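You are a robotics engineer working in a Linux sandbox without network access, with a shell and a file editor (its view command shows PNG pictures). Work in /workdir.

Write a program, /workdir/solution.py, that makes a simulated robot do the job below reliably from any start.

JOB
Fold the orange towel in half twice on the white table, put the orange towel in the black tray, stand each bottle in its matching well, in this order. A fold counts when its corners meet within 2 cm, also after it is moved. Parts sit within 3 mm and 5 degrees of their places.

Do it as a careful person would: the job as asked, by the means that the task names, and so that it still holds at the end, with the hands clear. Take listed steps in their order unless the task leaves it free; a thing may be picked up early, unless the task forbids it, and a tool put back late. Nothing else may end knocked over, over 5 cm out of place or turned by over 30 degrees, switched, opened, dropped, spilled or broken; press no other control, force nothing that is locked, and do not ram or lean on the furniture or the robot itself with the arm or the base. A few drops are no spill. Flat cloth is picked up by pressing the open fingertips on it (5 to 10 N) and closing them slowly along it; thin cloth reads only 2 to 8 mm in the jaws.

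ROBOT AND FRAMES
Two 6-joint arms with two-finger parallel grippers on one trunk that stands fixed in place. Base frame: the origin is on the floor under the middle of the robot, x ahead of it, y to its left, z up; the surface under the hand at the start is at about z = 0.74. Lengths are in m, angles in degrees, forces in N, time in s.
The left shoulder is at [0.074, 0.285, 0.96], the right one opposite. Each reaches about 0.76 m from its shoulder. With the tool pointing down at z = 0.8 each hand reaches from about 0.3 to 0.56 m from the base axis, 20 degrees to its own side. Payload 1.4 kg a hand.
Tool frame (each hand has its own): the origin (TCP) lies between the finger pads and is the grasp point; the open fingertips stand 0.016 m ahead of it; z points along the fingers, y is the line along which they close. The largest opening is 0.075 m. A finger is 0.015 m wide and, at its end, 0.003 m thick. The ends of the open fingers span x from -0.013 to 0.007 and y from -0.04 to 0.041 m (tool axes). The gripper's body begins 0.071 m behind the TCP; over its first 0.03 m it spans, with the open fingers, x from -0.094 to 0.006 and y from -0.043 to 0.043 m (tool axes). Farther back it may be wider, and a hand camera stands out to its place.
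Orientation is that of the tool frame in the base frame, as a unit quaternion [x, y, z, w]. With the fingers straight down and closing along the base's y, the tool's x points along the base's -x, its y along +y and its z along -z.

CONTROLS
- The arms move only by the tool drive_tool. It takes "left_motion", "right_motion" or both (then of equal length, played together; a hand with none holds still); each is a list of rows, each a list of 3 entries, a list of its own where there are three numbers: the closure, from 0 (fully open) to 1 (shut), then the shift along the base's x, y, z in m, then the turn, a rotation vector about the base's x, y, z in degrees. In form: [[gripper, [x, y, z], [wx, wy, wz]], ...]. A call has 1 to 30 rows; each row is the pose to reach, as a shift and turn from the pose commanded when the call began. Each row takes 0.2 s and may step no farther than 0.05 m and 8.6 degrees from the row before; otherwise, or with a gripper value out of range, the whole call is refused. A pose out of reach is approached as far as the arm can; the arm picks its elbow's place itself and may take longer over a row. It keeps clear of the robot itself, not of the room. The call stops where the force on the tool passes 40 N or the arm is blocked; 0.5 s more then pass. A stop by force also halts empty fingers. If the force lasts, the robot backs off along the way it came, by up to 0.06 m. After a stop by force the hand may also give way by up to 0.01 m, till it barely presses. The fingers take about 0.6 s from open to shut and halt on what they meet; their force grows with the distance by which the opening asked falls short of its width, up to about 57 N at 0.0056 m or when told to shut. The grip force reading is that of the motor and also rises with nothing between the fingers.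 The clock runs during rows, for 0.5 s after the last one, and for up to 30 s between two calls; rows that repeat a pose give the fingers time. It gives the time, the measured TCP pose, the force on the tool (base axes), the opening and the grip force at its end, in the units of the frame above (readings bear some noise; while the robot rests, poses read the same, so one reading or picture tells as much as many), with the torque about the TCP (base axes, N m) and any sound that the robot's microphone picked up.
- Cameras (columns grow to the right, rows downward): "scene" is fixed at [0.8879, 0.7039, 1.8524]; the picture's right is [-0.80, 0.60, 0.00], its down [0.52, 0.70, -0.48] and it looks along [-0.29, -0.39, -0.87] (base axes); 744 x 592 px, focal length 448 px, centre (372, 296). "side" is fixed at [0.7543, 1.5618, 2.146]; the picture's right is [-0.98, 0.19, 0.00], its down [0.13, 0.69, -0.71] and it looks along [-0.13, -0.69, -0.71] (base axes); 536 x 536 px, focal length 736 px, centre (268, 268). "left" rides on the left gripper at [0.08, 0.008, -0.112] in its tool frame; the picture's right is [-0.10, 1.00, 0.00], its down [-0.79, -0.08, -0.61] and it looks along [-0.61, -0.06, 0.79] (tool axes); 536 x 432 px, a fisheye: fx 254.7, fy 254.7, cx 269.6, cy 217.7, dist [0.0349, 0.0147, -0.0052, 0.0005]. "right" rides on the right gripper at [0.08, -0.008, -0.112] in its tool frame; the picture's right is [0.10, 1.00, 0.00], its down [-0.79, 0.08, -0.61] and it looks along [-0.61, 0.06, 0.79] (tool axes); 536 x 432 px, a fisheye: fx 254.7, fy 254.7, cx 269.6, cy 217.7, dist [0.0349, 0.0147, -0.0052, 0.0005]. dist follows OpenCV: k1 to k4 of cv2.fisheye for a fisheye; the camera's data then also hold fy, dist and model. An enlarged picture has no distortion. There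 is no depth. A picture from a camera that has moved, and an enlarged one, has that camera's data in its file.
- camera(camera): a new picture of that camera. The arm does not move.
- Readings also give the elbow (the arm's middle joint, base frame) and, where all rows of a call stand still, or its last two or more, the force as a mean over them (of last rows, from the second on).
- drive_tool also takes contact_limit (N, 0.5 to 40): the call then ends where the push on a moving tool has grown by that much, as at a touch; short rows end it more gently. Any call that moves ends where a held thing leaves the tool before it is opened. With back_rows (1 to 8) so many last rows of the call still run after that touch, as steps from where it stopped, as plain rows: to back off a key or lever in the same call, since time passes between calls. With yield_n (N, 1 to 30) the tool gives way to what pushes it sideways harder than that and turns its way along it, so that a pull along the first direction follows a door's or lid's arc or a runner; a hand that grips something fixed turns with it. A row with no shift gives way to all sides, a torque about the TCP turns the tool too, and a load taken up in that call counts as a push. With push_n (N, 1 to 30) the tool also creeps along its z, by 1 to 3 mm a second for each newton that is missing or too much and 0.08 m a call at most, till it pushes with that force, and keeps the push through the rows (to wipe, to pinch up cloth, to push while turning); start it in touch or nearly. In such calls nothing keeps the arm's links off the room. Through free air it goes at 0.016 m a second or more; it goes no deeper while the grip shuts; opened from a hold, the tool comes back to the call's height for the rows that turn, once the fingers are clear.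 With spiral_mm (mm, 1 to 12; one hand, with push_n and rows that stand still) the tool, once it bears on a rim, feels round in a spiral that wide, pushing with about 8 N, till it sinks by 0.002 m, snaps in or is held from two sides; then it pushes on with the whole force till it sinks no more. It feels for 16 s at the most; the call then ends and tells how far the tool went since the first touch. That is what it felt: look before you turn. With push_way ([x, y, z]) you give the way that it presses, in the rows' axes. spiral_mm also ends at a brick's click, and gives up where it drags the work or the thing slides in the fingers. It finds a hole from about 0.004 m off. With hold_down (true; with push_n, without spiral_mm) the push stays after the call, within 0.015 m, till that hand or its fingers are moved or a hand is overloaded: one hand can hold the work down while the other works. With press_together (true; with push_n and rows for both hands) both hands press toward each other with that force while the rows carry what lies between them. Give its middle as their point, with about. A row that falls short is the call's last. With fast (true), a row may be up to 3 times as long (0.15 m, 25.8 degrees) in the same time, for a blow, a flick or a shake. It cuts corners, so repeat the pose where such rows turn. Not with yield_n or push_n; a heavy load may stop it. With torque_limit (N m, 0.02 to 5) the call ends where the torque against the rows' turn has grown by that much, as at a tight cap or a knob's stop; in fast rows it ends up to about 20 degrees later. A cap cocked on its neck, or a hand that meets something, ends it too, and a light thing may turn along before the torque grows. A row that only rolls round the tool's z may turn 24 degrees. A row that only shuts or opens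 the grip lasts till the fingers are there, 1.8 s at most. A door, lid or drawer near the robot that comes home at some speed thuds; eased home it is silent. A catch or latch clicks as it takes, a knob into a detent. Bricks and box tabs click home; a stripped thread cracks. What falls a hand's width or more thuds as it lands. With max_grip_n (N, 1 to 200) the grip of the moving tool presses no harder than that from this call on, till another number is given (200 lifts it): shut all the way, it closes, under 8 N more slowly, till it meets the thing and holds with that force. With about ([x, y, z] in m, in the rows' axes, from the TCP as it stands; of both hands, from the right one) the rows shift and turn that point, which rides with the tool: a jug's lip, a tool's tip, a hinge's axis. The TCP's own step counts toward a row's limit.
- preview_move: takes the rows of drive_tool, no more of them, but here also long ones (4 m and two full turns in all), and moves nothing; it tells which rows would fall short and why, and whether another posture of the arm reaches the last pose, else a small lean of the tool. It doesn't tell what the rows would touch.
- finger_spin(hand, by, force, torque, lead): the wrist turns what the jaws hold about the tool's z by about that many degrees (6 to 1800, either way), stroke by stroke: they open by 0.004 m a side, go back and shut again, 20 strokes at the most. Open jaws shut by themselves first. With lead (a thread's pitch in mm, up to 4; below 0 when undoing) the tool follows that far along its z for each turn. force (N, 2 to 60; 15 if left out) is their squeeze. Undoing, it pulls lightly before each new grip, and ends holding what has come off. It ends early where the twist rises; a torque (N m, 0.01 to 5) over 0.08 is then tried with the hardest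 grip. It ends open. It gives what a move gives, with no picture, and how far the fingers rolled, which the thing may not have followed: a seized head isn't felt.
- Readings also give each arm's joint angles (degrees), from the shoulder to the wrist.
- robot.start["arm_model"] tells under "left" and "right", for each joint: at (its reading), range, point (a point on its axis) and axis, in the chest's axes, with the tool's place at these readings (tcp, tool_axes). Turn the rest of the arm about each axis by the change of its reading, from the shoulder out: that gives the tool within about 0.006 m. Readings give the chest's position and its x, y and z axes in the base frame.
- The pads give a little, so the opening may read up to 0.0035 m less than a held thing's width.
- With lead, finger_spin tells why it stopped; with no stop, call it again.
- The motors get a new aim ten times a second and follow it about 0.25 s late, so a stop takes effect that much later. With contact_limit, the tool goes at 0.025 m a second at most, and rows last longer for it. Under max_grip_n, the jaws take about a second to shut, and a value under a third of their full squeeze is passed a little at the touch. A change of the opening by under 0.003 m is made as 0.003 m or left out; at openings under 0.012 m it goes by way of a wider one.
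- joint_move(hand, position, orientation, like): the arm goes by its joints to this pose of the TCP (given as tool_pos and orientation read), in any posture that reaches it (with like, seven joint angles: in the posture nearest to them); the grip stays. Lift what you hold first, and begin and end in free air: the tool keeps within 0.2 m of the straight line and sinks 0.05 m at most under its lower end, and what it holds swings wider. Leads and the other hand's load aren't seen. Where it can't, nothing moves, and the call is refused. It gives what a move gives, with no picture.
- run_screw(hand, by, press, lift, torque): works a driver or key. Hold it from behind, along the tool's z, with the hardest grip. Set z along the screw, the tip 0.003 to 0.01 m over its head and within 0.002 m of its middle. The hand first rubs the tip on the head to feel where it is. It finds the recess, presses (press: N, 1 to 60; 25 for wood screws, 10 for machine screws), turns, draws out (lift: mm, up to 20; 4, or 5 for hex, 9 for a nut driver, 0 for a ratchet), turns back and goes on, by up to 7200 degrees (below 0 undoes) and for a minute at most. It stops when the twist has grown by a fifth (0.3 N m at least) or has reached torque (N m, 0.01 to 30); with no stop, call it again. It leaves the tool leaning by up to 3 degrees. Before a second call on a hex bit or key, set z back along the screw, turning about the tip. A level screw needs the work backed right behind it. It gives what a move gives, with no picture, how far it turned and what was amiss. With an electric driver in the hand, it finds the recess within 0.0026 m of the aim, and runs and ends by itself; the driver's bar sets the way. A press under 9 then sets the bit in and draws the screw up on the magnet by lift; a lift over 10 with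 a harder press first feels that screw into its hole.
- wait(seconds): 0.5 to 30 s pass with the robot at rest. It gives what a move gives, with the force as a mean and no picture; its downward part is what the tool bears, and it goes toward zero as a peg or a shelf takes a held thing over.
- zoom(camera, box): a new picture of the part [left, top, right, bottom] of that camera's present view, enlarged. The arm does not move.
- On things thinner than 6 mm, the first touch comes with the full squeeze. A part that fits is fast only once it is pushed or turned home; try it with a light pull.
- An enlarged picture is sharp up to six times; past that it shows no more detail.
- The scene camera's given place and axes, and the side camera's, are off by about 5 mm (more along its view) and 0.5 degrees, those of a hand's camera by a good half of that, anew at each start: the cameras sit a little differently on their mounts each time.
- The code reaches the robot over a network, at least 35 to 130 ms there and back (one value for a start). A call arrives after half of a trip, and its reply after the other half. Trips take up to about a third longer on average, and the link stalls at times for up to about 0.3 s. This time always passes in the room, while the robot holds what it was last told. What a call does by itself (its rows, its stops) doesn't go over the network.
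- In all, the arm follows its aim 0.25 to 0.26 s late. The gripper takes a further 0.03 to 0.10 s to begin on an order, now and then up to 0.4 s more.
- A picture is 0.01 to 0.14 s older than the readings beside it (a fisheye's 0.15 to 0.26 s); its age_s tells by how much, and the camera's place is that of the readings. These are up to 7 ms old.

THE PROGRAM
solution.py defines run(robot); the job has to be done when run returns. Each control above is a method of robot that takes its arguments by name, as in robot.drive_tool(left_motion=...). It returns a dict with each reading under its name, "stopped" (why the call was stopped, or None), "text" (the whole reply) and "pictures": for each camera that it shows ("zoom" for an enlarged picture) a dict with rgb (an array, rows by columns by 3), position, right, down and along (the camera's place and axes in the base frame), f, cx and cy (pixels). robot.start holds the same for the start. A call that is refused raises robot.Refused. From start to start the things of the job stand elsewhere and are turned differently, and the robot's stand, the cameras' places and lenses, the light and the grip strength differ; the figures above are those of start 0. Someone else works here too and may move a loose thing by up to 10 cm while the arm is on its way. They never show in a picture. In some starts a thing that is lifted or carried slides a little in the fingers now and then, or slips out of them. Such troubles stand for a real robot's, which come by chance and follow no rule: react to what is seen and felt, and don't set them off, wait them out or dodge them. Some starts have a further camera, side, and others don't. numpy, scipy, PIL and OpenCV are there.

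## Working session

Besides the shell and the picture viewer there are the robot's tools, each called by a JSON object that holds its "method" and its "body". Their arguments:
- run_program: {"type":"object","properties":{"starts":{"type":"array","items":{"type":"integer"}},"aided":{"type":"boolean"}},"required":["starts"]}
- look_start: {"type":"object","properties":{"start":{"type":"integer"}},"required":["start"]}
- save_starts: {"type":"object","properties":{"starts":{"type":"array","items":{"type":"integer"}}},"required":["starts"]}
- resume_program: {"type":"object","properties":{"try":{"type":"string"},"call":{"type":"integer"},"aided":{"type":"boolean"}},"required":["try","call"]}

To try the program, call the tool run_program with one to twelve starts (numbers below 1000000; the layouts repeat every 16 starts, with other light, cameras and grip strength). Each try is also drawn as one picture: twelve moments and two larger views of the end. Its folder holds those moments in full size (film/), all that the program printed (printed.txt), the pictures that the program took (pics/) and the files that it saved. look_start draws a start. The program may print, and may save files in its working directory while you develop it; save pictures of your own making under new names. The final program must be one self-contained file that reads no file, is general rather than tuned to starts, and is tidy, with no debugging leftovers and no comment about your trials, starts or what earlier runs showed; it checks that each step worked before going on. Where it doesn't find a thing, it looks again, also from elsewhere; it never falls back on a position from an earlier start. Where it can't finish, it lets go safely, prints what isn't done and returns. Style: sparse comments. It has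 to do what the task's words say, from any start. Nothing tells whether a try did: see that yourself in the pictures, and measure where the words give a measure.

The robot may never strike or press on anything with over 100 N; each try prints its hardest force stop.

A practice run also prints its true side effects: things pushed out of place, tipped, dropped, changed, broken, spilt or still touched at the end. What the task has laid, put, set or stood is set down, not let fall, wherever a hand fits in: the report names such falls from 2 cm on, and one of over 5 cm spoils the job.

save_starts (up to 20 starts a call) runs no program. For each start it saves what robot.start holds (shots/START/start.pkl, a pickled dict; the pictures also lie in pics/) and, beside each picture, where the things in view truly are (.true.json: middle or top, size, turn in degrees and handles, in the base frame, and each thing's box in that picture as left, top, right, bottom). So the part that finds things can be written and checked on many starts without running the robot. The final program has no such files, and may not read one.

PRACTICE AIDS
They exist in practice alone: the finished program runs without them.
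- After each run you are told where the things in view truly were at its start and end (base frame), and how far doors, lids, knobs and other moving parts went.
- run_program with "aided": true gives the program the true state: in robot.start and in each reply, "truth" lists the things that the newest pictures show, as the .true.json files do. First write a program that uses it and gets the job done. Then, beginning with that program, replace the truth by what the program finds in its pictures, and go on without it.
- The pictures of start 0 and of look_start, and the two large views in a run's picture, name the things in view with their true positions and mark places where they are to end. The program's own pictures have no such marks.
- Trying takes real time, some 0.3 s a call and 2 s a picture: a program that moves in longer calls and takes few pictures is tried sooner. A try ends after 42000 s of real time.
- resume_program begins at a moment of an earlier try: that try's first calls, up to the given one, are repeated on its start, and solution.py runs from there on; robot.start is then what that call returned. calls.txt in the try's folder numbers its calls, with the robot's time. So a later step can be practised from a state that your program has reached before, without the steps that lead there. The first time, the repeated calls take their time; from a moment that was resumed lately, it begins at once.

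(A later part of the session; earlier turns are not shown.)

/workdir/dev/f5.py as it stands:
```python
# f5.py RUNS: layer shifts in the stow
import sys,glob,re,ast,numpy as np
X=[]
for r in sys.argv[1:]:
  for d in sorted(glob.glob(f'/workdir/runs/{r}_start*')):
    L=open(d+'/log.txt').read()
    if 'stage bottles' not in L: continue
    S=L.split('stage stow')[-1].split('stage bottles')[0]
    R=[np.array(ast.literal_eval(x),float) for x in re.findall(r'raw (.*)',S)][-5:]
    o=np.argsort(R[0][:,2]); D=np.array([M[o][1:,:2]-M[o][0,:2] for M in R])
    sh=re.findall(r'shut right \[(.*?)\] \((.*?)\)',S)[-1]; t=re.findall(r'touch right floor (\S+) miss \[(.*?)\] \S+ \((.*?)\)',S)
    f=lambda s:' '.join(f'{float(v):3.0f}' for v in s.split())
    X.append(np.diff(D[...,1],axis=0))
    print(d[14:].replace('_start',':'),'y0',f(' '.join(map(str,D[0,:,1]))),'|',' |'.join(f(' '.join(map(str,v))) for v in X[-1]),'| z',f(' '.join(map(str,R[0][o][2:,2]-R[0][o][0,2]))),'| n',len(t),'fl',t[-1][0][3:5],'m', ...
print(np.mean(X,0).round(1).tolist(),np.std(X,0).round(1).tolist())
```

{"method": "run_program", "body": {"starts": [193,195,196,197,198,199,201,203,207,208,210,216], "aided": true}}

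```text
start 193: the program ran to its end; ended at 1112 s after 791 calls; force stops 0; side effects: none; picture: runs/151_start193/film.png
truly, at the start (base frame, m): orange towel middle [0.506, 0.284, 0.761], its own corners [[0.497, 0.341, 0.743], [0.38, 0.297, 0.743], [0.609, 0.182, 0.745], [0.541, 0.387, 0.744]], 31% lying open; white table top [0.6, 0.065, 0.74], turned -90.0 degrees; black tray top [0.42, -0.158, 0.744], turned -90.0 degrees; glaze bottle middle [0.331, -0.355, 0.795], turned 174.0 degrees; polish bottle middle [0.449, -0.423, 0.795], turned 26.0 degrees; sealant bottle middle [0.375, -0.418, 0.79], turned -113.0 degrees; compound bottle middle [0.449, -0.331, 0.79], turned 153.0 degrees; wax bottle middle [0.698, -0.322, 0.785], turned 121.0 degrees; black tray middle [0.42, -0.125, 0.755], turned -90.0 degrees
truly, at the end (base frame, m): orange towel middle [0.428, -0.155, 0.756], its own corners [[0.357, -0.069, 0.768], [0.354, -0.051, 0.755], [0.358, -0.061, 0.751], [0.352, -0.069, 0.747]], 27% lying open; white table top [0.6, 0.065, 0.74], turned -90.0 degrees; black tray top [0.42, -0.158, 0.744], turned -90.0 degrees; glaze bottle middle [0.529, -0.006, 0.799], turned -116.0 degrees; polish bottle middle [0.474, -0.006, 0.799], turned 56.0 degrees; sealant bottle middle [0.42, -0.006, 0.794], turned -93.0 degrees; compound bottle middle [0.365, -0.006, 0.794], turned 143.0 degrees; wax bottle middle [0.314, -0.005, 0.789], turned 172.0 degrees; black tray middle [0.42, -0.125, 0.755], turned -90.0 degrees
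Done.

start 195: the program ran to its end; ended at 648 s after 450 calls; force stops 0; side effects: none; picture: runs/151_start195/film.png
truly, at the start (base frame, m): orange towel middle [0.486, 0.254, 0.76], its own corners [[0.396, 0.308, 0.743], [0.38, 0.19, 0.743], [0.67, 0.215, 0.745], [0.472, 0.356, 0.745]], 33% lying open; white table top [0.6, 0.065, 0.74], turned -90.0 degrees; black tray top [0.42, -0.158, 0.744], turned -90.0 degrees; glaze bottle middle [0.506, -0.456, 0.795], turned -60.0 degrees; polish bottle middle [0.4, -0.483, 0.795], turned 138.0 degrees; sealant bottle middle [0.682, -0.286, 0.79], turned 160.0 degrees; compound bottle middle [0.368, -0.352, 0.79], turned 158.0 degrees; wax bottle middle [0.59, -0.333, 0.785], turned 37.0 degrees; black tray middle [0.42, -0.125, 0.755], turned -90.0 degrees
truly, at the end (base frame, m): orange towel middle [0.422, -0.15, 0.756], its own corners [[0.343, -0.064, 0.763], [0.339, -0.058, 0.757], [0.338, -0.059, 0.751], [0.341, -0.081, 0.769]], 27% lying open; white table top [0.6, 0.065, 0.74], turned -90.0 degrees; black tray top [0.42, -0.158, 0.744], turned -90.0 degrees; glaze bottle middle [0.529, -0.006, 0.799], turned -11.0 degrees; polish bottle middle [0.474, -0.007, 0.799], turned 178.0 degrees; sealant bottle middle [0.421, -0.005, 0.794], turned -179.0 degrees; compound bottle middle [0.365, -0.006, 0.794], turned 168.0 degrees; wax bottle middle [0.313, -0.006, 0.789], turned 86.0 degrees; black tray middle [0.42, -0.125, 0.755], turned -90.0 degrees
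truly, parts that move: brown kit box lid flap turns from 90 (shut) to 0 (open) degrees: 0 at the start, 0 to 0 on the way, 0 at the end
Not done: make the corners of the towel meet

start 196: the program ran to its end; ended at 677 s after 473 calls; force stops 0; side effects: none; picture: runs/151_start196/film.png
truly, at the start (base frame, m): orange towel middle [0.543, 0.241, 0.76], its own corners [[0.516, 0.29, 0.743], [0.416, 0.228, 0.743], [0.679, 0.142, 0.745], [0.58, 0.362, 0.744]], 34% lying open; white table top [0.65, 0.015, 0.74], turned -90.0 degrees; black tray top [0.47, -0.208, 0.744], turned -90.0 degrees; glaze bottle middle [0.37, -0.38, 0.795], turned -150.0 degrees; polish bottle middle [0.534, -0.501, 0.795], turned -34.0 degrees; sealant bottle middle [0.709, -0.353, 0.79], turned -66.0 degrees; compound bottle middle [0.383, -0.514, 0.79], turned -171.0 degrees; wax bottle middle [0.491, -0.424, 0.785], turned 53.0 degrees; black tray middle [0.47, -0.175, 0.755], turned -90.0 degrees; timing belt middle [0.53, -0.835, 0.751], turned 0.0 degrees
truly, at the end (base frame, m): orange towel middle [0.472, -0.192, 0.756], its own corners [[0.391, -0.1, 0.758], [0.387, -0.104, 0.754], [0.386, -0.112, 0.749], [0.396, -0.107, 0.771]], 26% lying open; white table top [0.65, 0.015, 0.74], turned -90.0 degrees; black tray top [0.47, -0.208, 0.744], turned -90.0 degrees; glaze bottle middle [0.579, -0.056, 0.799], turned -110.0 degrees; polish bottle middle [0.523, -0.056, 0.799], turned -14.0 degrees; sealant bottle middle [0.47, -0.055, 0.794], turned -65.0 degrees; compound bottle middle [0.416, -0.056, 0.794], turned -131.0 degrees; wax bottle middle [0.363, -0.055, 0.789], turned 74.0 degrees; black tray middle [0.47, -0.175, 0.755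], turned -90.0 degrees
truly, parts that move: brown kit box lid flap turns from 90 (shut) to 0 (open) degrees: 0 at the start, 0 to 0 on the way, 0 at the end
Done.

start 197: the program ran to its end; ended at 653 s after 471 calls; force stops 0; side effects: none; picture: runs/151_start197/film.png
truly, at the start (base frame, m): orange towel middle [0.368, 0.237, 0.761], its own corners [[0.336, 0.307, 0.743], [0.251, 0.215, 0.743], [0.524, 0.147, 0.746], [0.394, 0.35, 0.746]], 30% lying open; white table top [0.5, 0.015, 0.74], turned -90.0 degrees; black tray top [0.32, -0.208, 0.744], turned -90.0 degrees; glaze bottle middle [0.296, -0.411, 0.795], turned -22.0 degrees; polish bottle middle [0.202, -0.495, 0.795], turned -43.0 degrees; sealant bottle middle [0.614, -0.326, 0.79], turned 104.0 degrees; compound bottle middle [0.535, -0.356, 0.79], turned 24.0 degrees; wax bottle middle [0.464, -0.414, 0.785], turned -93.0 degrees; black tray middle [0.32, -0.175, 0.755], turned -90.0 degrees
truly, at the end (base frame, m): orange towel middle [0.326, -0.197, 0.756], its own corners [[0.254, -0.098, 0.758], [0.248, -0.102, 0.753], [0.247, -0.105, 0.747], [0.257, -0.112, 0.768]], 26% lying open; white table top [0.5, 0.015, 0.74], turned -90.0 degrees; black tray top [0.32, -0.208, 0.744], turned -90.0 degrees; glaze bottle middle [0.427, -0.056, 0.799], turned -31.0 degrees; polish bottle middle [0.374, -0.056, 0.799], turned 5.0 degrees; sealant bottle middle [0.32, -0.055, 0.794], turned 142.0 degrees; compound bottle middle [0.266, -0.056, 0.794], turned 134.0 degrees; wax bottle middle [0.212, -0.056, 0.789], turned 28.0 degrees; black tray middle [0.32, -0.175, 0.755], turned -90.0 degrees
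Done.

start 198: the program ran to its end; ended at 1586 s after 1100 calls; force stops 0; side effects: pk towel is still touched; picture: runs/151_start198/film.png
truly, at the start (base frame, m): orange towel middle [0.469, 0.289, 0.76], its own corners [[0.447, 0.352, 0.743], [0.341, 0.279, 0.743], [0.599, 0.153, 0.746], [0.488, 0.399, 0.746]], 35% lying open; white table top [0.6, 0.065, 0.74], turned -90.0 degrees; black tray top [0.42, -0.158, 0.744], turned -90.0 degrees; glaze bottle middle [0.252, -0.382, 0.795], turned -143.0 degrees; polish bottle middle [0.349, -0.343, 0.795], turned -166.0 degrees; sealant bottle middle [0.665, -0.273, 0.79], turned 138.0 degrees; compound bottle middle [0.419, -0.407, 0.79], turned -111.0 degrees; wax bottle middle [0.562, -0.37, 0.785], turned 127.0 degrees; black tray middle [0.42, -0.125, 0.755], turned -90.0 degrees
truly, at the end (base frame, m): orange towel middle [0.51, 0.235, 0.754], its own corners [[0.677, 0.317, 0.744], [0.536, 0.193, 0.743], [0.333, 0.114, 0.759], [0.515, 0.298, 0.752]], 35% lying open; white table top [0.6, 0.065, 0.74], turned -90.0 degrees; black tray top [0.419, -0.158, 0.744], turned -90.0 degrees; glaze bottle middle [0.252, -0.382, 0.795], turned -143.0 degrees; polish bottle middle [0.349, -0.343, 0.795], turned -166.0 degrees; sealant bottle middle [0.665, -0.273, 0.79], turned 138.0 degrees; compound bottle middle [0.419, -0.407, 0.79], turned -111.0 degrees; wax bottle middle [0.562, -0.37, 0.785], turned 127.0 degrees; black tray middle [0.419, -0.125, 0.755], turned -90.0 degrees

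start 199: the program ran to its end; ended at 670 s after 469 calls; force stops 0; side effects: none; picture: runs/151_start199/film.png
truly, at the start (base frame, m): orange towel middle [0.398, 0.407, 0.759], its own corners [[0.324, 0.462, 0.743], [0.294, 0.348, 0.743], [0.573, 0.357, 0.745], [0.408, 0.523, 0.743]], 31% lying open; white table top [0.55, 0.115, 0.74], turned -90.0 degrees; black tray top [0.37, -0.108, 0.744], turned -90.0 degrees; glaze bottle middle [0.327, -0.305, 0.795], turned 20.0 degrees; polish bottle middle [0.395, -0.37, 0.795], turned 10.0 degrees; sealant bottle middle [0.257, -0.414, 0.79], turned 83.0 degrees; compound bottle middle [0.481, -0.403, 0.79], turned 16.0 degrees; wax bottle middle [0.638, -0.307, 0.785], turned 86.0 degrees; black tray middle [0.37, -0.075, 0.755], turned -90.0 degrees; timing belt middle [0.43, -0.735, 0.751], turned 0.0 degrees
truly, at the end (base frame, m): orange towel middle [0.364, -0.108, 0.758], its own corners [[0.339, -0.039, 0.765], [0.338, -0.012, 0.768], [0.273, -0.02, 0.752], [0.275, -0.058, 0.753]], 26% lying open; white table top [0.55, 0.115, 0.74], turned -90.0 degrees; black tray top [0.37, -0.108, 0.744], turned -90.0 degrees; glaze bottle middle [0.478, 0.043, 0.799], turned 30.0 degrees; polish bottle middle [0.424, 0.043, 0.799], turned 17.0 degrees; sealant bottle middle [0.369, 0.044, 0.794], turned 163.0 degrees; compound bottle middle [0.316, 0.044, 0.794], turned 36.0 degrees; wax bottle middle [0.263, 0.045, 0.789], turned 166.0 degrees; timing belt middle [0.43, -0.735, 0.751], turned 0.0 degrees; black tray middle [0.37, -0.075, 0.755], turned -90.0 degrees
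truly, parts that move: brown kit box lid flap turns from 90 (shut) to 0 (open) degrees: 0 at the start, 0 to 0 on the way, 0 at the end
Not done: make the corners of the towel meet

start 201: the program ran to its end; ended at 1845 s after 1100 calls; force stops 0; side effects: pk towel is still touched; picture: runs/151_start201/film.png
truly, at the start (base frame, m): orange towel middle [0.547, 0.208, 0.759], its own corners [[0.536, 0.275, 0.744], [0.444, 0.196, 0.743], [0.683, 0.078, 0.745], [0.569, 0.313, 0.745]], 33% lying open; white table top [0.65, 0.015, 0.74], turned -90.0 degrees; black tray top [0.47, -0.208, 0.744], turned -90.0 degrees; glaze bottle middle [0.366, -0.401, 0.795], turned -32.0 degrees; polish bottle middle [0.578, -0.475, 0.795], turned -21.0 degrees; sealant bottle middle [0.5, -0.46, 0.79], turned -180.0 degrees; compound bottle middle [0.461, -0.383, 0.79], turned -35.0 degrees; wax bottle middle [0.689, -0.463, 0.785], turned 178.0 degrees; black tray middle [0.47, -0.175, 0.755], turned -90.0 degrees
truly, at the end (base frame, m): orange towel middle [0.484, 0.215, 0.757], its own corners [[0.636, 0.241, 0.743], [0.406, 0.161, 0.748], [0.368, 0.099, 0.747], [0.519, 0.376, 0.762]], 35% lying open; white table top [0.65, 0.015, 0.74], turned -90.0 degrees; black tray top [0.47, -0.208, 0.744], turned -90.0 degrees; glaze bottle middle [0.366, -0.401, 0.795], turned -32.0 degrees; polish bottle middle [0.578, -0.475, 0.795], turned -21.0 degrees; sealant bottle middle [0.5, -0.46, 0.79], turned -180.0 degrees; compound bottle middle [0.461, -0.383, 0.79], turned -35.0 degrees; wax bottle middle [0.689, -0.463, 0.785], turned 178.0 degrees; black tray middle [0.47, -0.175, 0.755], turned -90.0 degrees

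start 203: the program ran to its end; ended at 675 s after 484 calls; force stops 0; side effects: none; picture: runs/151_start203/film.png
truly, at the start (base frame, m): orange towel middle [0.482, 0.33, 0.759], its own corners [[0.441, 0.406, 0.744], [0.367, 0.296, 0.743], [0.646, 0.243, 0.745], [0.479, 0.433, 0.747]], 32% lying open; white table top [0.65, 0.115, 0.74], turned -90.0 degrees; black tray top [0.47, -0.108, 0.744], turned -90.0 degrees; glaze bottle middle [0.496, -0.403, 0.795], turned -163.0 degrees; polish bottle middle [0.49, -0.294, 0.795], turned -110.0 degrees; sealant bottle middle [0.338, -0.301, 0.79], turned 148.0 degrees; compound bottle middle [0.413, -0.313, 0.79], turned 54.0 degrees; wax bottle middle [0.42, -0.432, 0.785], turned 91.0 degrees; black tray middle [0.47, -0.075, 0.755], turned -90.0 degrees
truly, at the end (base frame, m): orange towel middle [0.462, -0.114, 0.757], its own corners [[0.387, -0.019, 0.759], [0.382, -0.025, 0.755], [0.383, -0.025, 0.749], [0.381, -0.033, 0.767]], 25% lying open; white table top [0.65, 0.115, 0.74], turned -90.0 degrees; black tray top [0.47, -0.108, 0.744], turned -90.0 degrees; glaze bottle middle [0.58, 0.044, 0.799], turned -121.0 degrees; polish bottle middle [0.526, 0.044, 0.799], turned -139.0 degrees; sealant bottle middle [0.472, 0.044, 0.794], turned 138.0 degrees; compound bottle middle [0.417, 0.044, 0.794], turned 55.0 degrees; wax bottle middle [0.363, 0.044, 0.789], turned 111.0 degrees
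truly, parts that move: brown kit box lid flap turns from 90 (shut) to 0 (open) degrees: 0 at the start, 0 to 0 on the way, 0 at the end
Done.

start 207: the program ran to its end; ended at 732 s after 530 calls; force stops 0; side effects: none; picture: runs/151_start207/film.png
truly, at the start (base frame, m): orange towel middle [0.442, 0.337, 0.759], its own corners [[0.431, 0.39, 0.743], [0.325, 0.319, 0.743], [0.594, 0.226, 0.747], [0.461, 0.445, 0.745]], 34% lying open; white table top [0.55, 0.115, 0.74], turned -90.0 degrees; black tray top [0.37, -0.108, 0.744], turned -90.0 degrees; glaze bottle middle [0.284, -0.402, 0.795], turned 40.0 degrees; polish bottle middle [0.578, -0.117, 0.795], turned 149.0 degrees; sealant bottle middle [0.736, -0.26, 0.79], turned 174.0 degrees; compound bottle middle [0.405, -0.394, 0.79], turned 57.0 degrees; wax bottle middle [0.394, -0.316, 0.785], turned 118.0 degrees; black tray middle [0.37, -0.075, 0.755], turned -90.0 degrees
truly, at the end (base frame, m): orange towel middle [0.376, -0.1, 0.756], its own corners [[0.298, -0.012, 0.76], [0.303, -0.002, 0.754], [0.295, -0.002, 0.748], [0.296, -0.024, 0.768]], 27% lying open; white table top [0.55, 0.115, 0.74], turned -90.0 degrees; black tray top [0.37, -0.108, 0.744], turned -90.0 degrees; glaze bottle middle [0.479, 0.044, 0.799], turned 180.0 degrees; polish bottle middle [0.425, 0.043, 0.799], turned 135.0 degrees; sealant bottle middle [0.37, 0.043, 0.794], turned 174.0 degrees; compound bottle middle [0.316, 0.044, 0.794], turned 83.0 degrees; wax bottle middle [0.263, 0.044, 0.789], turned -172.0 degrees; timing belt middle [0.43, -0.735, 0.751], turned 0.0 degrees; black tray middle [0.37, -0.075, 0.755], turned -90.0 degrees
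Done.

start 208: the program ran to its end; ended at 708 s after 482 calls; force stops 0; side effects: none; picture: runs/151_start208/film.png
truly, at the start (base frame, m): orange towel middle [0.423, 0.229, 0.76], its own corners [[0.398, 0.278, 0.743], [0.293, 0.218, 0.743], [0.557, 0.095, 0.746], [0.434, 0.325, 0.747]], 35% lying open; white table top [0.55, 0.065, 0.74], turned -90.0 degrees; black tray top [0.37, -0.158, 0.744], turned -90.0 degrees; glaze bottle middle [0.266, -0.332, 0.795], turned 4.0 degrees; polish bottle middle [0.383, -0.345, 0.795], turned -53.0 degrees; sealant bottle middle [0.661, -0.224, 0.79], turned -32.0 degrees; compound bottle middle [0.274, -0.435, 0.79], turned 103.0 degrees; wax bottle middle [0.682, -0.352, 0.785], turned -171.0 degrees; black tray middle [0.37, -0.125, 0.755], turned -90.0 degrees
truly, at the end (base frame, m): orange towel middle [0.375, -0.142, 0.756], its own corners [[0.302, -0.059, 0.769], [0.301, -0.045, 0.759], [0.296, -0.051, 0.75], [0.293, -0.061, 0.747]], 27% lying open; white table top [0.55, 0.065, 0.74], turned -90.0 degrees; black tray top [0.37, -0.158, 0.744], turned -90.0 degrees; glaze bottle middle [0.478, -0.007, 0.799], turned 113.0 degrees; polish bottle middle [0.424, -0.006, 0.799], turned 3.0 degrees; sealant bottle middle [0.37, -0.005, 0.794], turned -1.0 degrees; compound bottle middle [0.316, -0.007, 0.794], turned 152.0 degrees; wax bottle middle [0.263, -0.005, 0.789], turned -91.0 degrees; black tray middle [0.37, -0.125, 0.755], turned -90.0 degrees
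Done.

start 210: the program ran to its end; ended at 1764 s after 1100 calls; force stops 0; side effects: pk towel is still touched; picture: runs/151_start210/film.png
truly, at the start (base frame, m): orange towel middle [0.401, 0.299, 0.761], its own corners [[0.381, 0.376, 0.743], [0.305, 0.28, 0.743], [0.555, 0.202, 0.746], [0.42, 0.399, 0.753]], 31% lying open; white table top [0.5, 0.165, 0.74], turned -90.0 degrees; black tray top [0.32, -0.058, 0.744], turned -90.0 degrees; glaze bottle middle [0.23, -0.24, 0.795], turned -153.0 degrees; polish bottle middle [0.319, -0.304, 0.795], turned 35.0 degrees; sealant bottle middle [0.592, -0.2, 0.79], turned -62.0 degrees; compound bottle middle [0.459, -0.337, 0.79], turned 74.0 degrees; wax bottle middle [0.611, -0.043, 0.785], turned -3.0 degrees; black tray middle [0.32, -0.025, 0.755], turned -90.0 degrees
truly, at the end (base frame, m): orange towel middle [0.457, 0.41, 0.755], its own corners [[0.514, 0.415, 0.745], [0.491, 0.536, 0.743], [0.5, 0.388, 0.748], [0.336, 0.202, 0.768]], 38% lying open; white table top [0.5, 0.165, 0.74], turned -90.0 degrees; black tray top [0.32, -0.058, 0.744], turned -90.0 degrees; glaze bottle middle [0.23, -0.24, 0.795], turned -153.0 degrees; polish bottle middle [0.319, -0.304, 0.795], turned 35.0 degrees; sealant bottle middle [0.592, -0.2, 0.79], turned -62.0 degrees; compound bottle middle [0.459, -0.337, 0.79], turned 74.0 degrees; wax bottle middle [0.611, -0.043, 0.785], turned -3.0 degrees; black tray middle [0.32, -0.025, 0.755], turned -90.0 degrees; timing belt middle [0.38, -0.685, 0.751], turned 0.0 degrees; brown kit box lid flap middle [0.335, -0.791, 0.741], turned to 0.0 degrees (shut 90.0, open 0.0)
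truly, parts that move: brown kit box lid flap turns from 90 (shut) to 0 (open) degrees: 0 at the start, 0 to 0 on the way, 0 at the end

start 216: the program ran to its end; ended at 961 s after 640 calls; force stops 0; side effects: none; picture: runs/151_start216/film.png
truly, at the start (base frame, m): orange towel middle [0.514, 0.331, 0.757], its own corners [[0.42, 0.381, 0.743], [0.425, 0.267, 0.743], [0.696, 0.282, 0.746], [0.507, 0.446, 0.744]], 37% lying open; white table top [0.6, 0.165, 0.74], turned -90.0 degrees; black tray top [0.42, -0.058, 0.744], turned -90.0 degrees; glaze bottle middle [0.317, -0.303, 0.795], turned -42.0 degrees; polish bottle middle [0.559, -0.305, 0.795], turned 73.0 degrees; sealant bottle middle [0.497, -0.231, 0.79], turned 166.0 degrees; compound bottle middle [0.666, -0.306, 0.79], turned -68.0 degrees; wax bottle middle [0.35, -0.231, 0.785], turned 157.0 degrees; black tray middle [0.42, -0.025, 0.755], turned -90.0 degrees; timing belt middle [0.48, -0.685, 0.751], turned 0.0 degrees; brown kit box lid flap middle [0.435, -0.791, 0.741], turned to 0.0 degrees (shut 90.0, open 0.0)
truly, at the end (base frame, m): orange towel middle [0.423, -0.062, 0.757], its own corners [[0.353, 0.033, 0.759], [0.345, 0.031, 0.754], [0.345, 0.032, 0.748], [0.343, 0.022, 0.768]], 26% lying open; white table top [0.6, 0.165, 0.74], turned -90.0 degrees; black tray top [0.42, -0.058, 0.744], turned -90.0 degrees; glaze bottle middle [0.529, 0.095, 0.799], turned -61.0 degrees; polish bottle middle [0.475, 0.094, 0.799], turned 83.0 degrees; sealant bottle middle [0.421, 0.095, 0.794], turned 156.0 degrees; compound bottle middle [0.366, 0.096, 0.794], turned -48.0 degrees; wax bottle middle [0.313, 0.094, 0.789], turned 147.0 degrees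; timing belt middle [0.48, -0.685, 0.751], turned 0.0 degrees
truly, parts that move: brown kit box lid flap turns from 90 (shut) to 0 (open) degrees: 0 at the start, 0 to 0 on the way, 0 at the end
Done.
```

```bash
cd /workdir; cp -r src dev/src_151; cat > dev/all.sh <<'E'
cd /workdir; r=$1
for d in runs/${r}_start*; do echo -n "${d#*start}:"; grep -E '\] (shape|pull|stage fold1|gap)' $d/log.txt | awk '$3=="shape"{printf " %d", $4*100} $3=="pull"{if ($5=="hoist") printf "H"; else if ($5=="untuck") printf "U"} $3=="stage"{printf " FOLD"} $3=="gap"{sub(/.*gap /,""); sub(/\].*/,"]"); printf " %s", $0}'; echo; grep -E 'setback|crash|Error|force on|traymoved' $d/log.txt | cut -c1-110 | sed 's/^/     /' | head -8; done
python3 dev/f1.py $r | sed 's/tilt.*| R/R/' | cut -c1-42 | paste - - -; python3 dev/f3.py $r; python3 dev/f5.py $r | cut -c1-82
E
bash dev/all.sh 151
```

```text
193: 31 63 71 68 86 78U 71 76 68 81 81 84 79 78 82U 72 73 72 68 93 90 91 94 FOLD [ 4.5  1.  10. ] 51 49 [15.   6.9 16.7] 26 26
195: 32 61 76 82 95 FOLD [ 1.5  1.  12. ] 51 49 [ 5.   8.7 25.5] 26 25
196: 33 57 70 75 94 FOLD [ 3.   1.5 13. ] 51 48 [ 5.1 11.   9.2] 26 26
197: 29 58 75 94 FOLD [ 0.6  2.5 13.5] 50 49 [6.  9.  9.2] 26 26 26
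198: 33 71 88 92 FOLD [-3.4  1.  10.5] 50 48 [-0.1  9.5 36.5] 26H 32 33 38 40 43 47 48 54 53 50H 30 30 37 37 37 37 36 38 36 31H 27 27 28 27 31 32 39 41 37 39H 33 33 49 51 58 52 57 60 48 57H 36
     [233 p60] setback the corners do not meet
     [796 p160] setback the fingers did not catch the towel
     [1100 p210] crash Traceback (most recent call last):
     AssertionError: too many calls
199: 31 56 75 91 94 FOLD [-3.3 30.  33.5] 49 48 [ 6.9 18.5 28.5] 25 26 25
201: 32 69 84 87 78U 81 91 92 FOLD [-3.6 38.  24.5] 49H 33 33 37 36 35 35 36 39 38 38H 29 31 35 33 42 48 50 53 53 56H 36 35 39 43 42 42 42 43 43 43H 38 38 39 39 40 41 41 41 42 42H 37
     [135 p28] setback the fingers did not catch the towel
     [246 p53] setback the corners do not meet
     [337 p69] setback the fingers did not catch the towel
     [1100 p201] crash Traceback (most recent call last):
     AssertionError: too many calls
203: 31 55 77 80 77 93 FOLD [1.7 1.  7. ] 50 47 [ 6.8 11.  15. ] 26 26
207: 31 76 90 97 FOLD [-1.9 11.5  8.5] 50 49 [ 2.1  9.  13.5] 26 25 25
208: 33 66 69 90 89 FOLD [ 2.   1.  14.5] 51 49 [ 4.7  6.5 15.2] 27 27
     [432 p108] setback the white bottle left the fingers
210: 30 62 68 85 92 92 87U 56 57 57 57 89 94 96 FOLD [17.1  1.5  7. ] 51 50 [34.4  9.  14.5] 27H 34 36 34 34 34 34 31 35 36 37H 29 31 34 35 38 31 35 35 31 33H 34 35 35 35 33 40 38 39 39 41H 35 36
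     [444 p97] setback the corners do not meet
     [1100 p212] crash Traceback (most recent call last):
     AssertionError: too many calls
216: 37 62 74 80 79 88U 73 70 70 71 94 95 93 FOLD [1.8 1.  6. ] 51 49 [ 6.5 10.  13.5] 27 26
     [571 p131] setback the yellow bottle is not where it was
151:193 R   -2  -12   7  L   12  -15  16 z	151:195 R   -2   -8   7  L    0  -15  11 z	151:196 R    1   -6   6  L    4  -18  13 z
151:197 R   -1   -9  11  L    2  -16  12 z	151:198 R    2   -8  12  L    2  -15   9 z	151:199 R  -57  -18  14  L  -64  -14  12 z
151:203 R    3   -5  11  L    4   -9   8 z	151:207 R  -10   -3  14  L    2  -10  10 z	151:208 R   -2  -11   2  L   10  -18  12 z
151:210 R    0    0  18  L    2   -8  12 z	151:216 R    1   -4  15  L   -2   -7   6 z	
151:196  10 |   7, -0   9, -4   2, -7 | 187 192 0.94 ; 189 189 0.95 | end 13
151:197  13 |   9,  1  12, -5   5,-11 | 186 193 0.95 ; 186 191 0.94 ; 188 191 0.94 | end 13
151:207  15 |   4, -7  -1,  0  -9,  2 | 186 188 0.96 ; 184 186 0.94 ; 185 185 0.96 | end 23
151:203  16 |   5,  4  11, -2  -3,  6 | 191 193 0.93 ; 191 192 0.92 | end 15
151:216  16 |   4,  4  11, -6  -0,  5 | 190 194 0.94 ; 189 191 0.94 | end 15
151:208  21 |  13, -5  18, -8  11,-17 | 191 194 0.94 ; 192 195 0.94 | end 18
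151:193  23 |  12, -4  23, -0  10,-12 | 186 194 0.94 ; 182 196 0.94 | end 18
151:195  26 |   7, -2   4, -1 -19, -2 | 187 193 0.94 ; 187 187 0.94 | end 23
151:199  88 |   6,-62 -18,-55 -39, 13 | 191 196 0.88 ; 195 195 0.87 ; 190 194 0.89 | end 78
mean [ 7.5 -1.1 10.9 -3.4 -0.5 -4.7] sd [3.2 3.8 7.  2.8 9.4 8. ]
151:193 y0  12  23  10 |   0  -1  -4 | -3  -4   0 | -1   0  -6 |  0   0   0 | z   
151:195 y0   5   1 -22 |   1  -2  -2 | -1  -3   6 | -4  -1  -5 |  0   0   1 | z  1
151:196 y0   7   9   0 |   0   0   0 |  1   2   4 |  0   0   1 |  0   1   0 | z  1
151:197 y0  10  11   1 |   0   0  -3 | -2   0   4 | -5  -3  -8 |  0  -1   0 | z  1
151:199 y0  43  20  43 |   6   2   4 |-15 -12  -9 |  5   8   7 | -1   1   1 | z  1
151:203 y0   5  11  -4 |  -1   0  -3 |  1  -2   2 | -5  -3  -3 |  0   0   0 | z  1
151:207 y0   3  -3 -13 |   0  -2  -5 | -1  -5  -4 | -3  -1  -1 |  1   1   1 | z  1
151:208 y0  13  18  12 |  -1   0  -2 | -1   0  -3 |  0  -2  -5 |  0   0   0 | z  1
151:216 y0   2   8  -6 |   0   1  -3 |  1  -3   4 | -4  -5  -6 |  0   0   1 | z  1
[[0.6, -0.2, -2.0], [-2.2, -3.0, 0.4], [-1.9, -0.8, -2.9], [0.0, 0.2, 0.4]] [[2.0,
```

```bash
cd /workdir && ls && ls dev src && wc -l src/*.py && cat dev/mk.sh && cat dev/all.sh
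```

```text
dev
pics
runs
shots
solution.py
src
start0
dev:
all.sh
b.sh
base.py
batch.sh
c1.py
c2.py
c3.py
cal_views.pkl
crop.py
dbg.py
dbg2.py
e1.py
e10.py
e11.py
e12.py
e13.py
e14.py
e15.py
e16.py
e2.py
e3.py
e4.py
e5.py
e6.py
e7.py
e8.py
e9.py
f1.py
f2.py
f3.py
f4.py
f5.py
fl.py
last.sh
lg.sh
mk.sh
mo.py
mont.py
off.py
old_f_towel_045.py
p.py
pl.py
pulls.py
pv.py
pw.py
r.sh
s2.py
s_b2.py
s_bite.py
s_bot.py
s_d2.py
s_d3.py
s_d4.py
s_dr.py
s_f1.py
s_f2.py
s_f3.py
s_f4.py
s_fa.py
s_fb.py
s_fl.py
s_fl0.py
s_g2.py
s_h1.py
s_hang.py
s_hg.py
s_ir.py
s_jam.py
s_kin.py
s_l1.py
s_level.py
s_pl.py
s_rep.py
s_rot.py
s_rub.py
s_sc.py
s_sk.py
s_sp.py
s_sq.py
s_st.py
s_tb.py
s_tw.py
s_un.py
s_ut.py
s_v2.py
s_var.py
s_vw.py
see.py
sn.sh
snaps.sh
spv.sh
src_064
src_076
src_078
src_083
src_092
src_107
src_114
src_124
src_144
src_145
src_146
src_147
src_151
st.sh
starts
sub.py
sum.py
sw.py
t1.py
t2.py
t6.sh
t_cam.py
t_kin.py
t_kin2.py
t_kin3.py
t_kin4.py
t_lack.py
t_plan.py
t_reach.py
t_ring.py
t_ring2.py
t_shape.py
t_top.py
tail.sh
tip.py
top.py
truths.py
two.sh
utv.sh
v2.sh
var.py
w1.py
x_new.py
z.py

src:
a_geometry.py
b_view.py
c_things.py
d_arm.py
e_cloth.py
f_towel.py
g_bottles.py
h_run.py
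    95 src/a_geometry.py
   133 src/b_view.py
   245 src/c_things.py
   299 src/d_arm.py
   233 src/e_cloth.py
   522 src/f_towel.py
   411 src/g_bottles.py
    57 src/h_run.py
  1995 total
#!/bin/bash
# mk.sh [stage] : dev build (with dev/s_STAGE.py as entry) ; mk.sh final : the program without logging
cd /workdir
if [ "$1" = final ]; then
  cat src/[a-h]_*.py | grep -v '^ *LOG(' > solution.py
else
  cat src/[a-h]_*.py dev/dbg2.py > solution.py
  [ -n "$1" ] && cat dev/s_$1.py >> solution.py
fi
python3 -m py_compile solution.py && rm -rf __pycache__ && wc -l solution.py
cd /workdir; r=$1
for d in runs/${r}_start*; do echo -n "${d#*start}:"; grep -E '\] (shape|pull|stage fold1|gap)' $d/log.txt | awk '$3=="shape"{printf " %d", $4*100} $3=="pull"{if ($5=="hoist") printf "H"; else if ($5=="untuck") printf "U"} $3=="stage"{printf " FOLD"} $3=="gap"{sub(/.*gap /,""); sub(/\].*/,"]"); printf " %s", $0}'; echo; grep -E 'setback|crash|Error|force on|traymoved' $d/log.txt | cut -c1-110 | sed 's/^/     /' | head -8; done
python3 dev/f1.py $r | sed 's/tilt.*| R/R/' | cut -c1-42 | paste - - -; python3 dev/f3.py $r; python3 dev/f5.py $r | cut -c1-82
```

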